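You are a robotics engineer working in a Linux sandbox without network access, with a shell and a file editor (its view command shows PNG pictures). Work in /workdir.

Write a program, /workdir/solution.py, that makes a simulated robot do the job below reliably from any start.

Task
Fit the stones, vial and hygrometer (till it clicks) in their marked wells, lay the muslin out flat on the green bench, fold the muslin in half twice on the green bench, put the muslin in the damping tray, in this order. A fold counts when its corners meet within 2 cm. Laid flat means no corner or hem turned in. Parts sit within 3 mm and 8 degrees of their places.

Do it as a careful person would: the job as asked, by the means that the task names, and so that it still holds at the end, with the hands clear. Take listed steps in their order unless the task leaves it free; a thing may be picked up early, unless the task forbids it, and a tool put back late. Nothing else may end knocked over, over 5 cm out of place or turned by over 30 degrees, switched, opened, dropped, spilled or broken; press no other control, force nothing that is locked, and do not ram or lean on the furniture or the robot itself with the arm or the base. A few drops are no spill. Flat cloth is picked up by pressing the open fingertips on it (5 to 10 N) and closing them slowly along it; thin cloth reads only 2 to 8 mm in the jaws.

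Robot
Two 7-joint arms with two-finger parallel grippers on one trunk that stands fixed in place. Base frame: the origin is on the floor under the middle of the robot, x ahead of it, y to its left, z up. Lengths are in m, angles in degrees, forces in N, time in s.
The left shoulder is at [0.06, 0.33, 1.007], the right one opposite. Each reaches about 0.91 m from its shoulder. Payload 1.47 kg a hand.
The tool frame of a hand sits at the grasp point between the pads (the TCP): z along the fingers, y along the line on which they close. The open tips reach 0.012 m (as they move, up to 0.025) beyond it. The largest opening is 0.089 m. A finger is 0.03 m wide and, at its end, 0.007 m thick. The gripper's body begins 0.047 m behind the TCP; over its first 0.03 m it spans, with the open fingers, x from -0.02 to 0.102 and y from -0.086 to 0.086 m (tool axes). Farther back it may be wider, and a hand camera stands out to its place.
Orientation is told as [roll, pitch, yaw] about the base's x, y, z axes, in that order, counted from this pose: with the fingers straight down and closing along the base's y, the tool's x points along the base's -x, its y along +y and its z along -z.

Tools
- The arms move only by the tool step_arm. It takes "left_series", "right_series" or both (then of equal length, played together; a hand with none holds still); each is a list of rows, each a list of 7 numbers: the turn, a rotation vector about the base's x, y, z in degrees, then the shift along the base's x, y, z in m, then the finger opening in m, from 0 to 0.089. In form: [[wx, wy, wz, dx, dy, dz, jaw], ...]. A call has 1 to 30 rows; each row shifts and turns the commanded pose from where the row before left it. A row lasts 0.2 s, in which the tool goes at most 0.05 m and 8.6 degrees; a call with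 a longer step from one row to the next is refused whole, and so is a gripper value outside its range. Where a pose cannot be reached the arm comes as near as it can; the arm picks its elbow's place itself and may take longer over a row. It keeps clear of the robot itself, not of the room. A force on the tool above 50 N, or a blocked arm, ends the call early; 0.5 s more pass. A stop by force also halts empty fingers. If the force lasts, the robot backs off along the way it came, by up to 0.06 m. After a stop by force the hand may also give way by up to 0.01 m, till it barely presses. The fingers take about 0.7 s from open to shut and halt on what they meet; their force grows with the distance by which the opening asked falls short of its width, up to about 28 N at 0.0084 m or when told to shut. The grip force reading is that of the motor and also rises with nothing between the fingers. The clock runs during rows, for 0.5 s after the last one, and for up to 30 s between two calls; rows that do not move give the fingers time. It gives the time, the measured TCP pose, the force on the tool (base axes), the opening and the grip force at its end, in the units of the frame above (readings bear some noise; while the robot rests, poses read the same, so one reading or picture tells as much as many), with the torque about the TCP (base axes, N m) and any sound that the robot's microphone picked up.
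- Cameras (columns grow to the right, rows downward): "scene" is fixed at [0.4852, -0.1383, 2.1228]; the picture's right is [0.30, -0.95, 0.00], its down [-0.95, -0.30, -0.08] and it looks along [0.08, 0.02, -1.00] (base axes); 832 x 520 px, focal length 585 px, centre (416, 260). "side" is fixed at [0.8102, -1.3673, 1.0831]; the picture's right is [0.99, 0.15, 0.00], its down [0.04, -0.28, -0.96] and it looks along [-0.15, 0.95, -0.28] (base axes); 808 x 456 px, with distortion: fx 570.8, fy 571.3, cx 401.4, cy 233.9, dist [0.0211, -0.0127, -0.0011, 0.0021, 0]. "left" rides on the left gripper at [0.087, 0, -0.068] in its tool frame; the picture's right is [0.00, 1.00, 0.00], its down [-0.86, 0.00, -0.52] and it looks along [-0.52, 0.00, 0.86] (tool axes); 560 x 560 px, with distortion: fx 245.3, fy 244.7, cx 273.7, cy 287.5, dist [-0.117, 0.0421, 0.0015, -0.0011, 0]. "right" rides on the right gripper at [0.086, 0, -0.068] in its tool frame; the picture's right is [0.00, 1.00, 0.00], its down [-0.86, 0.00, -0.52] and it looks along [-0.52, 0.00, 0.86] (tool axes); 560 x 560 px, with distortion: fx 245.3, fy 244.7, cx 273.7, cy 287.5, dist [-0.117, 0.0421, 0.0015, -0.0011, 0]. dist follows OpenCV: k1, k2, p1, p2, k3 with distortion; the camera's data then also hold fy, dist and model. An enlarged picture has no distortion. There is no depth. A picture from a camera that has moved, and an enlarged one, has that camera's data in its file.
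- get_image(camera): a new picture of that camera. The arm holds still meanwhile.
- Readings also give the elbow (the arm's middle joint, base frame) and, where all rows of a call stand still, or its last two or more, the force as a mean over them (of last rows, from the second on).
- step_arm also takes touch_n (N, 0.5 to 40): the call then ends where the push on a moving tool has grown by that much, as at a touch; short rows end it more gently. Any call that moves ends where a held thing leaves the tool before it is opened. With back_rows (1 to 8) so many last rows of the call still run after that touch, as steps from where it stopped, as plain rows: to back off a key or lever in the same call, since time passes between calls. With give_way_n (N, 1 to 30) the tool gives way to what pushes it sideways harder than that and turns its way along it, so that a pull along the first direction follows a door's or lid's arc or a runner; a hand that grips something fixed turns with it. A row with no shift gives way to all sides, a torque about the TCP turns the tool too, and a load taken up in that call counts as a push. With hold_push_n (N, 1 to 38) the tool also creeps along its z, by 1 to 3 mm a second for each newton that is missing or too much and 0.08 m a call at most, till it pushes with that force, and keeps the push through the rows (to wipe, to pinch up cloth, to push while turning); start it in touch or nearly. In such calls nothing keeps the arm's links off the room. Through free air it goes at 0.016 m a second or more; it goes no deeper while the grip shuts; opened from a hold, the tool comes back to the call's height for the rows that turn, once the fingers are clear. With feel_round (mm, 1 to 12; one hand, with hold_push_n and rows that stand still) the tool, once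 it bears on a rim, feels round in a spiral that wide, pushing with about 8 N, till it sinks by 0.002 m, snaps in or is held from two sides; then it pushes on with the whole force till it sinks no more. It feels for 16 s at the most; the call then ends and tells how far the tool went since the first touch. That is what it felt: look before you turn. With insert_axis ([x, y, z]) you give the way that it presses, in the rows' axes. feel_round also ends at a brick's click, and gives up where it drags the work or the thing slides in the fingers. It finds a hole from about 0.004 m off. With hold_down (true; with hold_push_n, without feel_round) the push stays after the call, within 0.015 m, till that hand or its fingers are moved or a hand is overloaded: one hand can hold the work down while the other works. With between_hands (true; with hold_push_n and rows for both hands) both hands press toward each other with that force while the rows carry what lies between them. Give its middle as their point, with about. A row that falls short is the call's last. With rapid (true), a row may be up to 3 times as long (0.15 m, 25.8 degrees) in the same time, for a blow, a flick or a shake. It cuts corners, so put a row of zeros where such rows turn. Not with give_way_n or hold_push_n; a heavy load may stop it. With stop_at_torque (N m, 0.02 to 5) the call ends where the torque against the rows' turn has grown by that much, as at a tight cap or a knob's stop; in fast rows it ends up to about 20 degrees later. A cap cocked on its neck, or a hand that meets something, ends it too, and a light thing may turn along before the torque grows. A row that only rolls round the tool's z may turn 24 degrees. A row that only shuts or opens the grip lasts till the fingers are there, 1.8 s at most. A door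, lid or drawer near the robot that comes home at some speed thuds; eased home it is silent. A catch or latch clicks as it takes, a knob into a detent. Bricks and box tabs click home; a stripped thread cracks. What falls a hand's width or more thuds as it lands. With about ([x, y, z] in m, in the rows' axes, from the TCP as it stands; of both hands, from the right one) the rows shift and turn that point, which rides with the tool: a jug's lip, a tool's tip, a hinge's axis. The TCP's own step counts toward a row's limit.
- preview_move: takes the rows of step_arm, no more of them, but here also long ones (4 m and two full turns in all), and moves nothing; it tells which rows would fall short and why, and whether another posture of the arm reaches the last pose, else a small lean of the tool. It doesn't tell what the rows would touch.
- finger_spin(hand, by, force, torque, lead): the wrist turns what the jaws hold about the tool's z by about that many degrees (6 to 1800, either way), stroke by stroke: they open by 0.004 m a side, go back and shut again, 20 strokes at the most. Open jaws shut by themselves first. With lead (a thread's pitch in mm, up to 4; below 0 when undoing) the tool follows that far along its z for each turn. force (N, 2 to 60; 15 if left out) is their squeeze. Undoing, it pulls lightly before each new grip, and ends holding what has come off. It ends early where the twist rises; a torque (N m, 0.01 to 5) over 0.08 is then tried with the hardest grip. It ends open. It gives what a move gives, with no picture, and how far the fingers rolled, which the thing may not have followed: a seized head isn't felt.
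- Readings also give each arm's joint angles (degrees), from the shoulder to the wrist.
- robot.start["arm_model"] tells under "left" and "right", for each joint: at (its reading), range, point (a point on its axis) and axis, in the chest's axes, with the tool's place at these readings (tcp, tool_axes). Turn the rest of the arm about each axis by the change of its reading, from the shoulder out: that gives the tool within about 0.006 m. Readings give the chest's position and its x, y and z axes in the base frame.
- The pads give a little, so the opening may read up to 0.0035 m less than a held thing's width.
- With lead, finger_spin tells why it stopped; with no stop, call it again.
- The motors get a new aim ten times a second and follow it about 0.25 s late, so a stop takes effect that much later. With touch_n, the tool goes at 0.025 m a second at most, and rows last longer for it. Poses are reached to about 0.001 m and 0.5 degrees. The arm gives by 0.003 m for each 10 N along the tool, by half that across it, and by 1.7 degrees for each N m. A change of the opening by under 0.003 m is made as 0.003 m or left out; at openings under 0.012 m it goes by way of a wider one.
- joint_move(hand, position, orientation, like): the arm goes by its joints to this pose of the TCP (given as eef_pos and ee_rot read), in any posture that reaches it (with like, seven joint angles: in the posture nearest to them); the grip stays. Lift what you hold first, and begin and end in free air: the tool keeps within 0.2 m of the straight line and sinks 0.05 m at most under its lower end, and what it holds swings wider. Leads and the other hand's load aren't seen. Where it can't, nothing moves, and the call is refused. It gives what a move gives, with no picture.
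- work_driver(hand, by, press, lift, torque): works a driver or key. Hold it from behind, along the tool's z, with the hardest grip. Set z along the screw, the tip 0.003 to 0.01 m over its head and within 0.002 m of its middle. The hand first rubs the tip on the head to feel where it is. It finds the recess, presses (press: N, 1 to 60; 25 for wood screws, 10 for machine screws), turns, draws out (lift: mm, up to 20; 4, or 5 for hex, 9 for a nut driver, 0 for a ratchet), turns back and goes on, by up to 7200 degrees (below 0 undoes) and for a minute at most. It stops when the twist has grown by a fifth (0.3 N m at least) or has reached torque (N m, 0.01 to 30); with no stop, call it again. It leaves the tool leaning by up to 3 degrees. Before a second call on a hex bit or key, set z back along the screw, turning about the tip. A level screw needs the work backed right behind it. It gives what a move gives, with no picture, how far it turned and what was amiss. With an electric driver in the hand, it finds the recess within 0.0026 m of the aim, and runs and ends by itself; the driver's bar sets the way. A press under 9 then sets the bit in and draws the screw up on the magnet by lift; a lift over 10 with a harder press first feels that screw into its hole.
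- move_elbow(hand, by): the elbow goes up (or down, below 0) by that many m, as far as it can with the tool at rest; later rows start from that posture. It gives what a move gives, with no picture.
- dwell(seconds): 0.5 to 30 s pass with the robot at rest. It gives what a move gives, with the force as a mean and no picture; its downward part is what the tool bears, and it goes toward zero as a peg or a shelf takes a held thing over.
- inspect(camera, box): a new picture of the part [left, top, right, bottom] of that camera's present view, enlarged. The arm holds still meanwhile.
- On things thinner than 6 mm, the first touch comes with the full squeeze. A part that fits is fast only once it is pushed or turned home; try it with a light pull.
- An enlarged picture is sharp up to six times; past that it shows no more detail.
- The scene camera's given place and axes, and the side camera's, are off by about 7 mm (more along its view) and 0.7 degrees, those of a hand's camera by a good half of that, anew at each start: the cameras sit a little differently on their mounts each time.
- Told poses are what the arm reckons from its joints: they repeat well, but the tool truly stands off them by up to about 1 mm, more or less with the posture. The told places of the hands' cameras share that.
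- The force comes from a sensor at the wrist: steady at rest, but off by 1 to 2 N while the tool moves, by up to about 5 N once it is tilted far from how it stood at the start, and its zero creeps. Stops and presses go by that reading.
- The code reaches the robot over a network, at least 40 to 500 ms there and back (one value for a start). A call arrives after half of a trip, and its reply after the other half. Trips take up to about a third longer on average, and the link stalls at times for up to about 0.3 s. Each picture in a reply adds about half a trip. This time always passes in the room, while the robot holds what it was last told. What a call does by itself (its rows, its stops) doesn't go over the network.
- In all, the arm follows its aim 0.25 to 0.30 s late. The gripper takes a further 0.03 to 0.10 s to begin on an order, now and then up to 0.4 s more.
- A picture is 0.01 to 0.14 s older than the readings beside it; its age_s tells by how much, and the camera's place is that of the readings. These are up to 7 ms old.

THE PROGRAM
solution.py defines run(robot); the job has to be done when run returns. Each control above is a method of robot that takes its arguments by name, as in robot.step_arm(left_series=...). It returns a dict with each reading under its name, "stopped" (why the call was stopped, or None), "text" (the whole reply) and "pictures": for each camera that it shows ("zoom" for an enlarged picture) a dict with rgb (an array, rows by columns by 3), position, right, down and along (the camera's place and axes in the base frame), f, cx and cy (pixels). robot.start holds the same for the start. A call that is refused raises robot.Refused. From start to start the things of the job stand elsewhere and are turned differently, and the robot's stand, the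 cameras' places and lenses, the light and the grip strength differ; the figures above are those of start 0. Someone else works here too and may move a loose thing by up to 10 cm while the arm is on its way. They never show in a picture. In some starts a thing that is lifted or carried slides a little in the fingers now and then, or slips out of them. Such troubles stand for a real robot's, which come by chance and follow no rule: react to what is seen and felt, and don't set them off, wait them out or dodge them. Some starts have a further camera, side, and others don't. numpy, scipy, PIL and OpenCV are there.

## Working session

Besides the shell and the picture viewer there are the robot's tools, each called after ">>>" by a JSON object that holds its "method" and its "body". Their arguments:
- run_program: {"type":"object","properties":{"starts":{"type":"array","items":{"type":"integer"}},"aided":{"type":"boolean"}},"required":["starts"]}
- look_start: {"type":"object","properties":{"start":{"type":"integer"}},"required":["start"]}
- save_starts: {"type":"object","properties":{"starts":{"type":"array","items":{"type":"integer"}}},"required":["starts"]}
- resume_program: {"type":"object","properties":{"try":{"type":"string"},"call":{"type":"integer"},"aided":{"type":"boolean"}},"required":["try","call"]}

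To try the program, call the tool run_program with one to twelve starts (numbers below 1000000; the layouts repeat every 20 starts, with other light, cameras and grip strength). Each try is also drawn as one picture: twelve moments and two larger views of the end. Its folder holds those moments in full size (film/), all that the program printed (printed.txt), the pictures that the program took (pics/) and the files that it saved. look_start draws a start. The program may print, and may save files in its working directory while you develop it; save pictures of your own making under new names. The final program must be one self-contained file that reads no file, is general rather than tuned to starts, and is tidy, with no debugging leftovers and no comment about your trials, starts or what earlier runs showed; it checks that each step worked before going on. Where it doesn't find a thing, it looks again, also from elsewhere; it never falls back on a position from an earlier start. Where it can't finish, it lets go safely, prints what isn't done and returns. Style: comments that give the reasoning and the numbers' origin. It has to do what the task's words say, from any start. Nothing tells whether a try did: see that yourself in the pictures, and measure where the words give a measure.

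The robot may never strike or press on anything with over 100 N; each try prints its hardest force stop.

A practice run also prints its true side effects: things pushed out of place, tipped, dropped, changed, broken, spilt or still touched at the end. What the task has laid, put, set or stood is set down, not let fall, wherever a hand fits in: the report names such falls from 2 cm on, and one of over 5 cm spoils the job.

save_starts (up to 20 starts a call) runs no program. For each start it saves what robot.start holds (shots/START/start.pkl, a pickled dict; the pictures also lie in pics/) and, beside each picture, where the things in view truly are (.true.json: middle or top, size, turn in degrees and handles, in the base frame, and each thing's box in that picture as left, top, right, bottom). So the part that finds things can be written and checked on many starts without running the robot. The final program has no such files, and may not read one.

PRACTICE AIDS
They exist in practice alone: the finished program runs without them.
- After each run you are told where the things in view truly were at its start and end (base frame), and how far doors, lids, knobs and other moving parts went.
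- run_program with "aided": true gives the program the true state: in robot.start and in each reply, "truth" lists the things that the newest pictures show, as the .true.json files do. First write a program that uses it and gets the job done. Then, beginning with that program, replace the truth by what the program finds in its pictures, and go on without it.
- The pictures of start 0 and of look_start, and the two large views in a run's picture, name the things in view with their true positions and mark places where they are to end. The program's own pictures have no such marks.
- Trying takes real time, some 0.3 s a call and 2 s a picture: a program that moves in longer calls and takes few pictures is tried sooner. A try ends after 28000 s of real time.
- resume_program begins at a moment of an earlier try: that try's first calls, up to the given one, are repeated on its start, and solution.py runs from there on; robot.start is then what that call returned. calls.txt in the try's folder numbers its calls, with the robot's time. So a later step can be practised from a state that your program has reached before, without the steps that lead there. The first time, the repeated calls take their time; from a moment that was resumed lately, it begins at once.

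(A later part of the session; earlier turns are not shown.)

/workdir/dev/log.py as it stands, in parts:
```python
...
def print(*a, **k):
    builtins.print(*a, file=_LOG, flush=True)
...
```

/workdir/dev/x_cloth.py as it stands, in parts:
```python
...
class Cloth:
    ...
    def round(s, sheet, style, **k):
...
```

View /workdir/v/a.png

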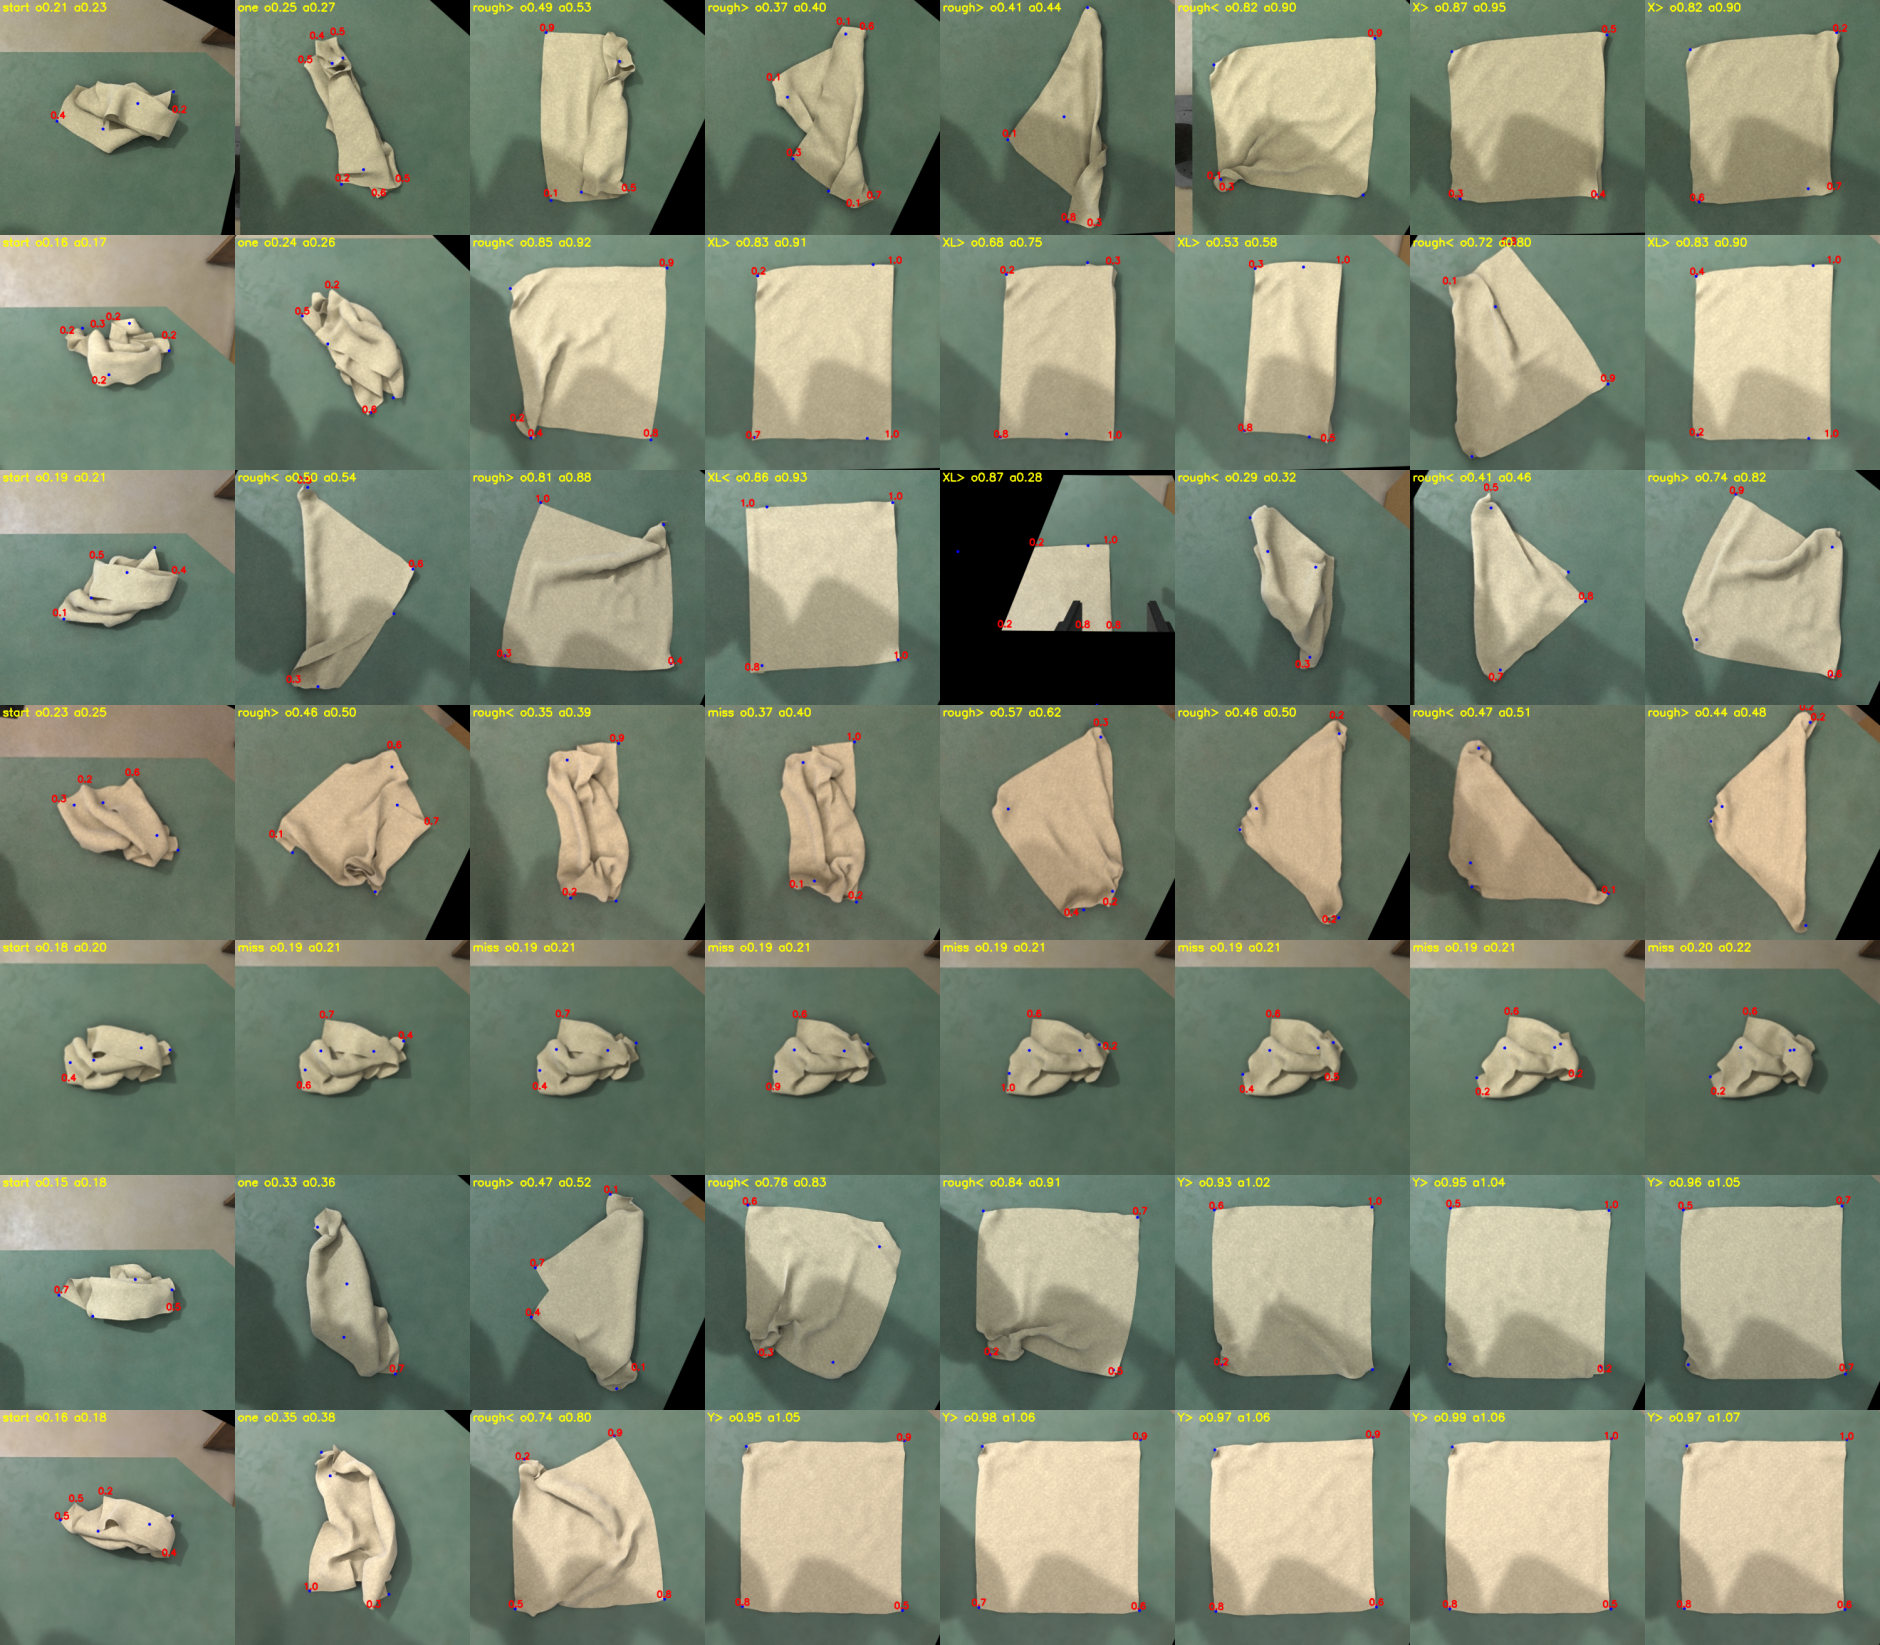

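```bash
cd /workdir; python3 - <<'EOF'
import pickle
d=pickle.load(open('runs/017_start7/look7.pkl','rb')); print(d['truth'])
EOF
cut -c1-260 runs/017_start4/log.txt | head -14; cut -c1-230 runs/017_start4/joints.txt | tail -5; grep -B3 -A2 "leant" runs/017_start[0-35-7]/log.txt | cut -c1-220 | head -40; grep LOOK runs/017_start7/log.txt | cut -c1-30; grep inspect runs/017_start7/calls.txt | paste -sd' ' | cut -c1-600
```

```text
{'name': 'muslin', 'centre': [0.565, 0.094, 0.731], 'corners': [[0.731, -0.075, 0.731], [0.732, 0.273, 0.731], [0.407, 0.256, 0.737], [0.402, -0.075, 0.733]], 'top_z': 0.745, 'own_corners': [[0.402, -0.075, 0.733], [0.731, -0.075, 0.731], [0.732, 0.273, 0.731], [0.407, 0.256, 0.737]], 'lies_open': 0.99}
fingers left [ 0.7 -0.   2.3] 0.19
fingers right [-2.3 -0.5  1.3] 0.17
LOOK start t 12.5 [[0.557, 0.299, 0.731], [0.63, 0.301, 0.748], [0.492, 0.199, 0.755], [0.406, 0.273, 0.731]] 0.15 0.796
   refine left [12.1 -6.1] 0.12
   refine right [-7.1  2.2] 0.49
   TEXT ['the right wrist leant on something, up to 5 N']
   TEXT ['the left wrist leant on something, up to 7 N']
   widths [0.0023, 0.008]
   TEXT ['the left wrist leant on something, up to 7 N']
   TEXT ['left hand out of reach, approached as far as the arm can: row 1 (row 1: the arm would meet the other arm; short by 0.024 m and 4.0 degrees)', 'right hand out of reach, approached as far as the arm can: row 1 (row 1: the arm would meet the other arm; 
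   STOP stopped in row 1 (left hand): the arm was blocked (hand on the other arm); the commanded pose is now the measured one
   TEXT ['the left wrist leant on something, up to 8 N', 'stops so far: 2']
   span 0.143 [0.0023, 0.008]
   TEXT ['left hand out of reach, approached as far as the arm can: row 1 (row 1: the arm would meet the other arm; short by 0.036 m and 5.0 degrees)', 'the left wrist leant on something, up to 6 N', 'stops so far: 2']
31.6 [0.61 0.25 0.85] y325 l[0. 0.] [9, 24, -1, 106, 1, 50, 152]  |  [0.46 0.25 0.85] y148 l[0. 0.] [42, 65, 37, 43, -34, 80, 98]
32.6 [0.5  0.08 1.13] y387 l[0. 0.] [9, 24, -1, 106, 1, 50, 152]  |  [ 0.5  -0.05  1.13] y210 l[0. 0.] [41, 65, 37, 44, -34, 79, 98]
33.9 [0.58 0.25 0.92] y342 l[-0. -0.] [9, 24, -1, 106, 1, 50, 152]  |  [0.47 0.13 0.92] y165 l[0. 0.] [41, 64, 37, 44, -34, 79, 99]
35.9 [0.29 0.09 1.13] y387 l[0. 0.] [9, 23, -1, 107, 1, 50, 153]  |  [ 0.29 -0.05  1.13] y210 l[0. 0.] [34, 54, 40, 62, -33, 74, 96]
38.2 [0.7  0.09 0.78] y387 l[0. 0.] [-26, 20, 41, 113, -16, 53, 175]  |  [ 0.7  -0.05  0.78] y210 l[0. 0.] [24, 43, 45, 79, -31, 71, 89]
LOOK start t 9.6 [[0.639, 0.27
LOOK one t 35.8 [[0.403, 0.036
LOOK rough< t 67.5 [[0.31, -0.
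LOOK Y> t 106.2 [[0.408, -0.06
LOOK Y> t 147.2 [[0.403, -0.07
LOOK Y> t 186.4 [[0.409, -0.07
LOOK Y> t 227.6 [[0.402, -0.07
LOOK Y> t 268.3 [[0.4, -0.08, 
9 9.8 s inspect 11 13.5 s inspect 21 36.0 s inspect 23 39.6 s inspect 24 39.9 s inspect 38 67.8 s inspect 40 72.1 s inspect 41 72.3 s inspect 57 106.4 s inspect 59 110.9 s inspect 60 111.1 s inspect 76 147.6 s inspect 78 152.2 s inspect 79 152.4 s inspect 95 186.6 s inspect 97 191.2 s inspect 98 191.4 s inspect 114 227.8 s inspect 116 232.3 s inspect 117 232.5 s inspect 133 268.5 s inspect
```

```bash
cd /workdir; python3 - <<'EOF'
import glob,re,ast,numpy as np
for r in sorted(glob.glob('runs/017_start*')+glob.glob('runs/006_start*')):
    D=[]
    for l in open(r+'/log.txt'):
        m=re.search(r'\[\[.*\]\]',l)
        if m and ('LOOK' in l or ('look' in l and 'truth' in l)):
            C=np.array(ast.literal_eval(m.group(0))); D.append([np.linalg.norm(C[i]-C[j]) for i,j in ((0,1),(2,3),(1,2),(3,0),(0,2),(1,3))])
    print(r[5:], np.max(D,0).round(3))
EOF
grep -E "span|widths" runs/017_start7/log.txt | paste -sd' ' | cut -c1-700; sed -n 14,24p runs/017_start7/joints.txt | cut -c1-200
```

```text
006_start0 [0.284 0.317 0.328 0.34  0.421 0.411]
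006_start1 [0.291 0.27  0.344 0.341 0.455 0.399]
006_start2 [0.329 0.291 0.323 0.313 0.44  0.441]
006_start3 [0.281 0.291 0.269 0.329 0.35  0.434]
006_start4 [0.273 0.307 0.293 0.343 0.473 0.371]
006_start5 [0.324 0.261 0.295 0.306 0.359 0.441]
006_start6 [0.212 0.242 0.302 0.265 0.371 0.32 ]
006_start7 [0.317 0.243 0.326 0.333 0.321 0.409]
017_start0 [0.312 0.327 0.343 0.293 0.45  0.415]
017_start1 [0.315 0.323 0.355 0.332 0.445 0.422]
017_start2 [0.289 0.249 0.327 0.298 0.415 0.305]
017_start3 [0.322 0.324 0.319 0.343 0.471 0.452]
017_start4 [0.075 0.116 0.172 0.153 0.122 0.226]
017_start5 [0.327 0.323 0.313 0.339 0.424 0.426]
017_start6 [0.066 0.086 0.171 0.172 0.108 0.21 ]
017_start7 [0.329 0.327 0.349 0.332 0.48  0.465]
   widths [0.0036]    widths [0.0043, 0.002]    span 0.25 [0.0033, 0.002]    widths [0.002, 0.002]    span 0.266 [0.002, 0.002]    widths [0.002, 0.002]    span 0.266 [0.002, 0.002]    widths [0.002, 0.002]    span 0.266 [0.002, 0.002]    widths [0.002, 0.002]    span 0.266 [0.002, 0.002]    widths [0.002, 0.002]    span 0.266 [0.002, 0.002]
39.5 [0.45 0.31 0.81] y181 l[0. 0.] [-6, 2, 9, 144, 0, 34, 4]  |  [0.42 0.05 0.81] y136 l[0. 0.] [44, 23, 3, 114, -2, 43, 91]
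41.1 [0.44 0.31 0.76] y181 l[0. 0.] [-5, 9, 8, 146, -3, 25, 6]  |  [0.42 0.06 0.76] y136 l[0. 0.] [44, 29, 3, 114, -2, 37, 92]
42.5 [0.44 0.31 0.74] y181 l[0. 0.] [-5, 10, 8, 146, -3, 23, 6]  |  [0.42 0.06 0.76] y136 l[0. 0.] [44, 29, 3, 114, -2, 37, 92]
44.0 [0.45 0.31 0.76] y181 l[-0. -0.] [-5, 10, 8, 146, -3, 24, 6]  |  [0.42 0.06 0.74] y136 l[0. 0.] [44, 31, 3, 114, -2, 36, 92]
47.0 [0.45 0.28 0.76] y181 l[-0. -0.] [-2, 11, 9, 146, -3, 24, 11]  |  [0.44 0.08 0.75] y136 l[-0.  0.] [44, 34, 3, 107, -2, 39, 92]
48.0 [0.45 0.28 0.79] y181 l[ 0. -0.] [-3, 5, 10, 146, -1, 29, 9]  |  [0.44 0.08 0.79] y137 l[0. 0.] [44, 31, 3, 107, -2, 42, 91]
49.2 [0.45 0.28 0.85] y181 l[ 0. -0.] [-3, -4, 10, 143, 2, 41, 7]  |  [0.44 0.08 0.85] y137 l[0. 0.] [44, 25, 3, 105, -1, 51, 91]
51.3 [0.5  0.19 1.13] y191 l[0. 0.] [1, -2, 16, 93, 1, 90, 28]  |  [0.5  0.01 1.13] y146 l[0. 0.] [36, 19, 2, 66, -1, 96, 72]
53.9 [0.5  0.33 1.13] y191 l[0. 0.] [-1, -4, 13, 95, 1, 89, 23]  |  [ 0.5  -0.13  1.13] y146 l[0. 0.] [34, 14, 1, 73, 0, 94, 68]
56.5 [0.77 0.22 1.13] y191 l[28.  0.] [3, 32, 11, 57, -12, 65, 25]  |  [ 0.77 -0.02  1.13] y146 l[40.  0.] [30, 39, -6, 52, -17, 54, 66]
61.4 [0.35 0.22 0.76] y191 l[0. 0.] [4, -3, 17, 162, 1, 21, 31]  |  [ 0.35 -0.02  0.76] y146 l[0. 0.] [39, 14, 7, 140, -4, 27, 83]
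```

```bash
cd /workdir; ls; ls src dev runs; wc -l src/* dev/*.py; cat src/a_arms.py
```

```text
dev
pics
runs
shots
solution.py
src
start0
v
dev:
base.py
cam.py
cloth1.py
log.py
mont.py
rows.py
run.py
stack.py
t1.py
t10.py
t11.py
t12.py
t13.py
t2.py
t3.py
t4.py
t5.py
t6.py
t7.py
t8.py
t9.py
x1.py
x2.py
x3.py
x4.py
x5.py
x_cloth.py
x_common.py

runs:
002_start0
003_start0
004_start0
005_start1
005_start10
005_start11
005_start15
005_start7
005_start8
006_start0
006_start1
006_start2
006_start3
006_start4
006_start5
006_start6
006_start7
007_start2
008_start2
009_start1
009_start12
009_start3
009_start9
010_start13
010_start14
010_start16
010_start17
010_start2
010_start4
010_start5
010_start6
011_start21
011_start22
011_start24
011_start25
011_start34
011_start38
012_start38
012_start41
012_start42
012_start47
012_start48
013_start2
014_start2
015_start2
016_start2
017_start0
017_start1
017_start2
017_start3
017_start4
017_start5
017_start6
017_start7

src:
a_arms.py
b_eyes.py
c_tray.py
d_parts.py
e_bench.py
f_fit.py
g_sheet.py
   221 src/a_arms.py
   181 src/b_eyes.py
   139 src/c_tray.py
    42 src/d_parts.py
    95 src/e_bench.py
   157 src/f_fit.py
    64 src/g_sheet.py
   115 dev/base.py
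    47 dev/cam.py
   196 dev/cloth1.py
     6 dev/log.py
    12 dev/mont.py
     9 dev/rows.py
    12 dev/run.py
     3 dev/stack.py
    14 dev/t1.py
    13 dev/t10.py
    12 dev/t11.py
    18 dev/t12.py
    16 dev/t13.py
    17 dev/t2.py
    12 dev/t3.py
    14 dev/t4.py
    27 dev/t5.py
    36 dev/t6.py
    32 dev/t7.py
    20 dev/t8.py
     7 dev/t9.py
    33 dev/x1.py
    50 dev/x2.py
    11 dev/x3.py
    17 dev/x4.py
    13 dev/x5.py
   230 dev/x_cloth.py
    43 dev/x_common.py
  1934 total
import cv2
import numpy as np
from scipy import ndimage, optimize
from scipy.spatial.transform import Rotation

HANDS = ('left', 'right')
SHOULDER = {'left': np.array([0.06, 0.33, 1.007]), 'right': np.array([0.06, -0.33, 1.007])}
OPEN = 0.089
BENCH_Z = 0.73
FINGERS_DOWN = np.diag([-1.0, 1.0, -1.0])      # the tool's axes at roll = pitch = yaw = 0


class Failed(Exception):
    """A step of the job could not be finished."""


# ---------------------------------------------------------------- plane geometry

def unit(v):
    v = np.asarray(v, float)
    return v / max(np.linalg.norm(v), 1e-12)


def length(v):
    return np.linalg.norm(v, axis=-1)


def heading(v):
    return float(np.degrees(np.arctan2(v[1], v[0])))


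def toward(degrees):
    a = np.radians(degrees)
    return np.stack([np.cos(a), np.sin(a)], -1)


def wrap(degrees):
    return (degrees + 180.0) % 360.0 - 180.0


def cross(a, b):
    return a[..., 0] * b[..., 1] - a[..., 1] * b[..., 0]


def left_of(v):
    return np.stack([-v[..., 1], v[..., 0]], -1)


def at_height(xy, z):
    xy = np.asarray(xy, float)
    return np.concatenate([xy, np.broadcast_to(z, xy.shape[:-1])[..., None]], -1)


def other(hand):
    return 'left' if hand == 'right' else 'right'


# ---------------------------------------------------------------- moving the arms

def tip_length(jaw):
    """How far the fingertips reach beyond the TCP: they swing on an arc as they close."""
    return float(np.interp(jaw, [0, 0.015, 0.03, 0.05, 0.07, OPEN],
                           [0.0243, 0.0249, 0.0248, 0.0227, 0.0185, 0.012]))


class Pose:
    """Place of the TCP, yaw, lean and opening. The yaw is not wrapped, so that it also tells
    which way round the wrist turns. The lean points where the fingers point, in degrees."""

    def __init__(self, p, yaw, lean=(0, 0), jaw=0.0):
        self.p, self.yaw = np.array(p, float), float(yaw)
        self.lean, self.jaw = np.array(lean, float), float(jaw)

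    @classmethod
    def from_axes(cls, p, axes, near_yaw, jaw):
        z = axes[:, 2]
        lean = unit(z[:2]) * np.degrees(np.arctan2(length(z[:2]), -z[2]))
        upright = Rotation.from_rotvec([-lean[1], lean[0], 0], degrees=True).as_matrix()
        yaw = heading((upright @ axes @ FINGERS_DOWN)[:, 0])
        return cls(p, near_yaw + wrap(yaw - near_yaw), lean, jaw)

    @property
    def xy(self):
        return self.p[:2]

    @property
    def z(self):
        return self.p[2]

    @property
    def axes(self):
        lean = Rotation.from_rotvec([self.lean[1], -self.lean[0], 0], degrees=True)
        return (lean * Rotation.from_euler('z', self.yaw, degrees=True)).as_matrix() @ FINGERS_DOWN

    def but(self, p=None, xy=None, z=None, yaw=None, lean=None, jaw=None):
        p = np.array(self.p if p is None else p, float)
        if xy is not None:
            p[:2] = xy
        if z is not None:
            p[2] = z
        return Pose(p, self.yaw if yaw is None else yaw, self.lean if lean is None else lean,
                    self.jaw if jaw is None else jaw)

    def mix(self, to, t):
        return Pose(self.p + t * (to.p - self.p), self.yaw + t * (to.yaw - self.yaw),
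                    self.lean + t * (to.lean - self.lean), self.jaw + t * (to.jaw - self.jaw))


def azimuth(hand, p):
    return heading(np.asarray(p)[:2] - SHOULDER[hand][:2])


def spare_reach(hand, pose):
    """By the arm model the wrist lies 0.247 m behind the TCP and 0.076 m toward the shoulder,
    and can get 0.649 m away from the shoulder."""
    z, d = pose.axes[:, 2], pose.p - SHOULDER[hand]
    out = unit([d[0], d[1], 0])
    return 0.649 - length(d - 0.247 * z - 0.076 * unit(out - z * (out @ z)))


def leaned(hand, pose, way=None, most=60):
    """The pose, with the fingers leaning outward just so far that the arm reaches it."""
    way = unit(pose.xy - SHOULDER[hand][:2]) if way is None else np.asarray(way, float)
    for angle in np.arange(0, most + 0.1, 2.5):
        result = pose.but(lean=pose.lean + angle * way)
        if spare_reach(hand, result) >= 0.02:
            break
    return result


class Arms:
    """Turns poses into rows of step_arm and keeps track of what was commanded."""

    def __init__(self, robot):
        self.robot, self.reply, self.heard, self.cmd = robot, robot.start, '', {}
        for hand in HANDS:
            wrist = self.reply[hand + '_joint angles'][6] * (1 if hand == 'left' else -1)
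            place, width = self.reply[hand + '_eef_pos'], self.width(hand)
            self.cmd[hand] = Pose.from_axes(place, self.axes(hand), azimuth(hand, place) + 180 + wrist,
                                            width if width > 0.01 else 0.0)

    def axes(self, hand):
        turn = Rotation.from_euler('xyz', self.reply[hand + '_ee_rot'], degrees=True)
        return turn.as_matrix() @ FINGERS_DOWN

    def pose(self, hand):
        cmd = self.cmd[hand]
        return Pose.from_axes(self.reply[hand + '_eef_pos'], self.axes(hand), cmd.yaw, cmd.jaw)

    def width(self, hand):
        return self.reply[hand + '_width']

    def force(self, hand):
        return np.array(self.reply[hand + '_wrist_force'])

    def wrist_yaw(self, hand, places, yaw, period=180, near=None):
        """Of the yaws that equal this one but for the period, the one nearest to `near` that the
        wrist can hold at all the places. Its stop lies where the yaw equals the arm's azimuth."""
        azimuths = [azimuth(hand, p) for p in np.atleast_2d(places)]
        low, high = max(azimuths) + 12, min(azimuths) + 348
        near = self.cmd[hand].yaw if near is None else near
        options = yaw + period * np.arange(-8, 9)
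        beyond = np.maximum(np.maximum(low - options, options - high), 0)
        return float(np.clip(options[np.argmin(1000 * beyond + abs(options - near))], low, high))

    def play(self, paths, **options):
        """One row for each pose of the paths. Returns why the robot stopped early, or None."""
        for first in range(0, len(next(iter(paths.values()))), 30):
            series = {}
            for hand, path in paths.items():
                rows = series[hand + '_series'] = []
                for pose in path[first:first + 30]:
                    before, self.cmd[hand] = self.cmd[hand], pose
                    turn = Rotation.from_matrix(pose.axes @ before.axes.T).as_rotvec(degrees=True)
                    rows.append([float(v) for v in (*turn, *(pose.p - before.p), np.clip(pose.jaw, 0, OPEN))])
            self.reply = self.robot.step_arm(**series, **options)
            self.heard += self.reply['text']
            extra = [l for l in self.reply['text'].split('\n') if not l.startswith(('time', 'left_', 'right_', 'chest', 'stopped')) and 'joints allow' not in l]  #DEV
            if extra: print('   TEXT', extra)  #DEV
            stopped = self.reply['stopped']
            open('joints.txt', 'a').write('%.1f %s\n' % (self.reply['time'], '  |  '.join('%s y%.0f l%s %s' % (self.cmd[h].p.round(2), self.cmd[h].yaw, self.cmd[h].lean.round(), np.round(self.reply[h + '_joint angles']).astype(int).tolist()) for h in HANDS)))  #DEV
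            for hand in paths:
                reached = self.pose(hand)
                if stopped or length(reached.p - self.cmd[hand].p) > 0.008 and 'hold_push_n' not in options:
                    if not stopped: print('   off', hand, (reached.p - self.cmd[hand].p).round(4))  #DEV
                    self.cmd[hand] = reached
                elif 'hold_push_n' in options:
                    # The tool has crept along its axis, and gives by 0.3 mm a newton.
                    self.cmd[hand] = reached.but(p=reached.p + 0.0003 * options['hold_push_n'] * reached.axes[:, 2])
            if stopped:
                if 'touch_n' not in options: print('   STOP', stopped)  #DEV
                return stopped
        return None

    def go(self, goals, step=0.045, turn=8.0, rest=0, **options):
        """Moves the hands together through their goals (a pose or a list of poses each)."""
        goals = {h: g if isinstance(g, list) else [g] for h, g in goals.items()}
        paths = {h: [self.cmd[h]] for h in goals}
        for k in range(max(map(len, goals.values()))):
            legs = {h: (paths[h][-1], g[min(k, len(g) - 1)]) for h, g in goals.items()}
            rows = max(max(length(b.p - a.p) / step, (abs(b.yaw - a.yaw) + length(b.lean - a.lean)) / turn, 1)
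                       for a, b in legs.values())
            rows = int(np.ceil(rows - 1e-9))
            for h, (a, b) in legs.items():
                paths[h] += [a.mix(b, (i + 1) / rows) for i in range(rows)]
        return self.play({h: path[1:] + [path[-1]] * rest for h, path in paths.items()}, **options)

    def point(self, hand, in_tool):
        """Where a point that rides with the tool is now."""
        return self.pose(hand).p + self.axes(hand) @ in_tool

    def settle(self, hand, xy, in_tool=np.zeros(3)):
        """Brings that point over xy, taking out the millimetre or so by which the arm misses a pose."""
        for _ in range(3):
            miss = xy - self.point(hand, in_tool)[:2]
            if length(miss) > 0.00025:
                self.go({hand: self.cmd[hand].but(xy=self.cmd[hand].xy + miss)})

    def touch_down(self, hand, lowest, force=3, step=0.004):
        """Lowers the hand till it feels something. Returns whether it did."""
        return bool(self.go({hand: self.cmd[hand].but(z=lowest)}, step=step, touch_n=force))
```

```bash
cd /workdir; cat src/b_eyes.py src/g_sheet.py
```

```text
# ---------------------------------------------------------------- cameras

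CAMERA_IN_TOOL = np.array([0.087, 0, -0.068])
CAMERA_AXES = np.array([[0, 1, 0], [-0.855, 0, -0.519], [-0.519, 0, 0.855]])     # right, down, along


class View:
    """A hand camera's picture with its place. `mount` corrects the told place: a shift and a
    rotation vector, both in the tool's axes. `white` is the bench's tint in this camera."""

    def __init__(self, picture, tool, mount, white):
        self.picture, self.tool, self.white, self.rgb = picture, tool, white, picture['rgb']
        tool_axes = tool.axes
        self.at = np.array(picture['position'], float) + tool_axes @ mount[:3]
        told = np.array([picture['right'], picture['down'], picture['along']], float)
        self.axes = told @ Rotation.from_rotvec(tool_axes @ mount[3:6]).as_matrix().T
        self.focal = np.array([picture['f'], picture.get('fy') or picture['f']])
        self.centre = np.array([picture['cx'], picture['cy']]) - 0.5    # array indices are pixel middles
        self.dist = np.zeros(5) if picture.get('dist') is None else np.array(picture['dist'], float)

    def mounted(self, mount):
        return View(self.picture, self.tool, mount, self.white)

    def pixel(self, points):
        c = (np.asarray(points, float) - self.at) @ self.axes.T
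        x, y = np.moveaxis(np.clip(c[..., :2] / np.maximum(c[..., 2:], 1e-4), -3, 3), -1, 0)
        k1, k2, p1, p2, k3 = self.dist
        r = x * x + y * y
        g = 1 + r * (k1 + r * (k2 + r * k3))
        return self.centre + self.focal * np.stack([x * g + 2 * p1 * x * y + p2 * (r + 2 * x * x),
                                                    y * g + p1 * (r + 2 * y * y) + 2 * p2 * x * y], -1)

    def holds(self, pixels, margin=1):
        size = np.array(self.rgb.shape[1::-1])
        return np.all((pixels >= margin) & (pixels <= size - 1 - margin), -1)

    def hit(self, pixels, z):
        """Where the pixels' rays meet the level plane at height z."""
        seen = ((np.asarray(pixels, float) - self.centre) / self.focal).reshape(-1, 1, 2)
        ideal = cv2.undistortPointsIter(seen, np.eye(3), self.dist, None, None, (cv2.TERM_CRITERIA_COUNT, 20, 0))
        rays = at_height(ideal.reshape(np.shape(pixels)), 1.0) @ self.axes
        return self.at[:2] + rays[..., :2] * (z - self.at[2]) / rays[..., 2:]

    def cast(self, points, z):
        """Where points in space appear on the level plane at height z."""
        rays = np.asarray(points, float) - self.at
        return self.at[:2] + rays[..., :2] * (z - self.at[2]) / rays[..., 2:]


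class Map:
    """A square of the bench as seen from straight above: columns along x, rows along y."""

    def __init__(self, centre, half, cell):
        self.origin, self.cell = np.asarray(centre, float)[:2] - half, cell
        self.size = int(round(2 * half / cell))
        steps = np.arange(self.size)
        self.places = self.xy(np.stack(np.meshgrid(steps, steps), -1))

    def xy(self, cells):
        return self.origin + np.asarray(cells, float) * self.cell

    def cells(self, xy):
        return (np.asarray(xy, float) - self.origin) / self.cell

    def draw(self, view, z):
        """The view laid on the plane at height z, and where it has anything to show."""
        pixels = view.pixel(at_height(self.places, z)).astype(np.float32)
        return cv2.remap(view.rgb, pixels[..., 0], pixels[..., 1], cv2.INTER_LINEAR), view.holds(pixels)

    def tints(self, view, z, blur=1.0, shade=1.0):
        """How much warmer and yellower than the bench each place looks, and where that can be
        told: inside the picture, and at most `shade` darker than the bench (the fingers are black)."""
        image, shown = self.draw(view, z)
        warm, yellow, light = tints(image, blur)
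        return warm - view.white[0], yellow - view.white[1], shown & (light > view.white[2] - shade)

    def region(self, polygon):
        mask = np.zeros((self.size, self.size), np.uint8)
        return cv2.fillPoly(mask, [np.round(self.cells(polygon) * 16).astype(np.int32)], 1, shift=4) > 0

    def outlines(self, mask):
        """Outer outlines of the mask's blobs, the largest first."""
        found = cv2.findContours(mask.astype(np.uint8), cv2.RETR_EXTERNAL, cv2.CHAIN_APPROX_NONE)[0]
        return [self.xy(c[:, 0]) for c in sorted(found, key=cv2.contourArea, reverse=True)]


def sample(image, pixels):
    return ndimage.map_coordinates(image, [pixels[..., 1], pixels[..., 0]], order=1, mode='nearest')


def tints(rgb, blur):
    """Logarithms of red over green, of green over blue, and of the brightest of the three. The
    two ratios stay the same in light and shadow; a colour cast only adds a constant to them."""
    red, green, blue = np.moveaxis(np.log(cv2.GaussianBlur(rgb.astype(np.float32), (0, 0), blur) + 4), -1, 0)
    return red - green, green - blue, np.maximum(np.maximum(red, green), blue)


def area(outline):
    return abs(np.sum(cross(outline, np.roll(outline, -1, 0)))) / 2


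def hull(points):
    return cv2.convexHull(np.asarray(points, np.float32))[:, 0].astype(float)


def depth_in(polygon, xy):
    """Distance from the polygon's outline: above zero inside it."""
    return cv2.pointPolygonTest(np.asarray(polygon, np.float32), (float(xy[0]), float(xy[1])), True)


class Eyes:
    """The two hand cameras. Only they are used: no arm hides their view, and their mounts can be measured."""

    def __init__(self, arms):
        self.arms, self.mount, self.white, self.lens = arms, {hand: np.zeros(6) for hand in HANDS}, {}, {}

    def look(self, hand, box=None):
        robot = self.arms.robot
        reply = robot.get_image(camera=hand) if box is None else robot.inspect(camera=hand, box=list(box))
        self.truth = reply.get('truth')  #DEV
        picture = reply['pictures'][hand if box is None else 'zoom']
        if hand not in self.white:
            # Under any colour cast the bench is the one large thing with green above red and blue.
            warm, yellow, light = tints(picture['rgb'], 1.5)
            green = (warm < -0.07) & (yellow > 0.02) & (light > np.log(50))
            if green.mean() < 0.03:
                raise Failed('the green bench is not in view')
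            self.white[hand] = [np.median(values[green]) for values in (warm, yellow, light)]
            self.lens[hand] = picture
        return View(picture, self.arms.pose(hand), self.mount[hand], self.white[hand])

    def zoom(self, hand, point, half):
        """An enlarged picture of what lies within `half` of the point."""
        tool = self.arms.pose(hand)
        told = dict(self.lens[hand], position=tool.p + tool.axes @ CAMERA_IN_TOOL)
        told.update(zip(('right', 'down', 'along'), CAMERA_AXES @ tool.axes.T))
        view = View(told, tool, self.mount[hand], None)
        size = len(view.rgb)
        reach = np.clip(view.focal[0] * half / ((point - view.at) @ view.axes[2]), size / 12, size / 2)
        middle = np.clip(view.pixel(point), reach, size - reach)
        return self.look(hand, [int(v) for v in (*middle - reach, *middle + reach)])

    def pose_to_see(self, hand, camera, target, yaw=None):
        """Pose with the camera at a place, looking 12 degrees off the fingers' direction at the
        target, which then lies in the middle of what the gripper leaves free of the picture."""
        camera = np.asarray(camera, float)
        yaw = azimuth(hand, camera) + 180 if yaw is None else yaw
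        sight, wanted = np.array([-np.sin(np.radians(12)), 0, np.cos(np.radians(12))]), unit(target - camera)
        lean = optimize.least_squares(lambda v: Pose(camera, yaw, v).axes @ sight - wanted, [0.1, 0.1]).x
        pose = Pose(camera, yaw, lean, OPEN)
        return leaned(hand, pose.but(p=camera - pose.axes @ CAMERA_IN_TOOL))

    def mount_by_fingers(self, hand, views):
        """Shifts the camera till the fully open fingers' known outline lies on their dark image."""
        view = views[0].mounted(np.zeros(6))
        axes = view.tool.axes
        grey = ndimage.gaussian_filter(np.mean([v.rgb[..., 1] for v in views], 0), 1.0)
        points, normals = [], []
        for side in (-1, 1):
            y = side * self.arms.width(hand) / 2
            edge = view.tool.p + np.array([[0.015, y + side * 0.006, 0.012], [0.015, y, 0.012],
                                           [-0.015, y, 0.012], [-0.015, y, -0.008]]) @ axes.T
            for a, b, count in zip(edge, edge[1:], (6, 10, 10)):
                points += [a + t * (b - a) for t in np.linspace(0.2, 0.8, count)]
                normals += [side * left_of(unit(view.pixel(b) - view.pixel(a)))] * count
        points, normals = np.array(points), np.array(normals)

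        def cost(shift):
            pixels = view.pixel(points - (shift @ axes.T)[..., None, :])
            near_out, near_in, far_out, far_in = (sample(grey, pixels + k * normals) for k in (1, -1, 3, -3))
            return -np.mean(np.clip((near_out - near_in) / (far_out + far_in + 10), -0.3, 0.3), -1)

        steps = np.linspace(-0.012, 0.012, 25)
        grid = np.stack(np.meshgrid(steps, steps, steps), -1).reshape(-1, 3)
        start = grid[np.argmin(cost(grid))]
        simplex = np.vstack([start, start + 0.0005 * np.eye(3)])
        best = optimize.minimize(cost, start, method='Nelder-Mead', options=dict(initial_simplex=simplex, xatol=2e-5))
        self.mount[hand] = np.r_[best.x, 0, 0, 0]
        print('fingers', hand, (best.x * 1e3).round(1), round(-best.fun, 2))  #DEV


# ---------------------------------------------------------------- seeing the muslin

SIDE = 0.33                     # the muslin is a square
CLOTH_Z = BENCH_Z + 0.002


def evenly(outline, step=0.001):
    """The outline, smoothed, running anticlockwise, with a point each millimetre."""
    line = ndimage.gaussian_filter1d(outline, 1.2, axis=0, mode='wrap')
    if np.sum(cross(line, np.roll(line, -1, 0))) < 0:
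        line = line[::-1]
    line = np.vstack([line, line[:1]])
    way = np.r_[0, np.cumsum(length(np.diff(line, axis=0)))]
    return np.stack([np.interp(np.arange(0, way[-1], step), way, values) for values in line.T], -1)


def cloth_mask(place, plan, view, z=CLOTH_Z):
    """The muslin looks 0.25 warmer than the bench. So do the floor and the tray, which are left out."""
    warm, yellow, shown = plan.tints(view, z, 1.2)
    bench = ndimage.binary_erosion(plan.region(place.bench), iterations=int(0.006 / plan.cell))
    mask = shown & (warm > 0.12) & bench & ~plan.region(place.tray.outline(0.015))
    return cv2.morphologyEx(mask.astype(np.uint8), cv2.MORPH_OPEN, np.ones((3, 3), np.uint8))


class Corner:
    """A tip of the muslin's outline. `hems` point from it along the outline, backward and forward.
    The score is 1 for a sharp right angle between long straight hems, and less for a fold's end."""

    def __init__(self, outline, index):
        self.index, self.p, count = index, outline[index], len(outline)
        self.hems, middles, straight = [], [], []
        for way in (-1, 1):
            near = outline[(index + way * np.arange(4, 32)) % count]
            middles.append(near.mean(0))
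            hem = np.linalg.svd(near - middles[-1])[2][0]
            self.hems.append(hem * np.sign(hem @ (middles[-1] - self.p)))
            runs = (outline[(index + way * np.arange(3, k)) % count] for k in range(20, 90, 10))
            straight.append(sum(abs(cross(r - r[0], unit(r[-1] - r[0]))).max() < 0.0015 + 4e-5 * len(r) for r in runs))
        back, forth = self.hems
        self.angle = np.degrees(np.arccos(np.clip(back @ forth, -1, 1)))
        apex = middles[0] + back * cross(middles[1] - middles[0], forth) / (cross(back, forth) + 1e-9)
        blunt = length(outline[(index + np.arange(-8, 9)) % count] - apex).min()
        self.score = (np.exp(-((self.angle - 90) / 18) ** 2 - (max(blunt - 0.002, 0) / 0.003) ** 2)
                      * (0.45 + 0.55 * min(straight) / 7))
        self.inward = unit(back + forth)


def corners_of(outline):
    """The places where the outline turns left by more than 22 degrees within 14 mm."""
    before, after = outline - np.roll(outline, 14, 0), np.roll(outline, -14, 0) - outline
    turn = np.degrees(np.arctan2(cross(before, after), np.sum(before * after, 1)))
    peaks = (turn == ndimage.maximum_filter1d(turn, 41, mode='wrap')) & (turn > 22)
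    return [Corner(outline, index) for index in np.flatnonzero(peaks)]


class Sheet:
    """The muslin as seen from above."""

    def __init__(self, outline):
        self.outline = evenly(outline)
        self.area, self.corners = area(self.outline), corners_of(self.outline)
        self.centre = (self.outline.min(0) + self.outline.max(0)) / 2
```

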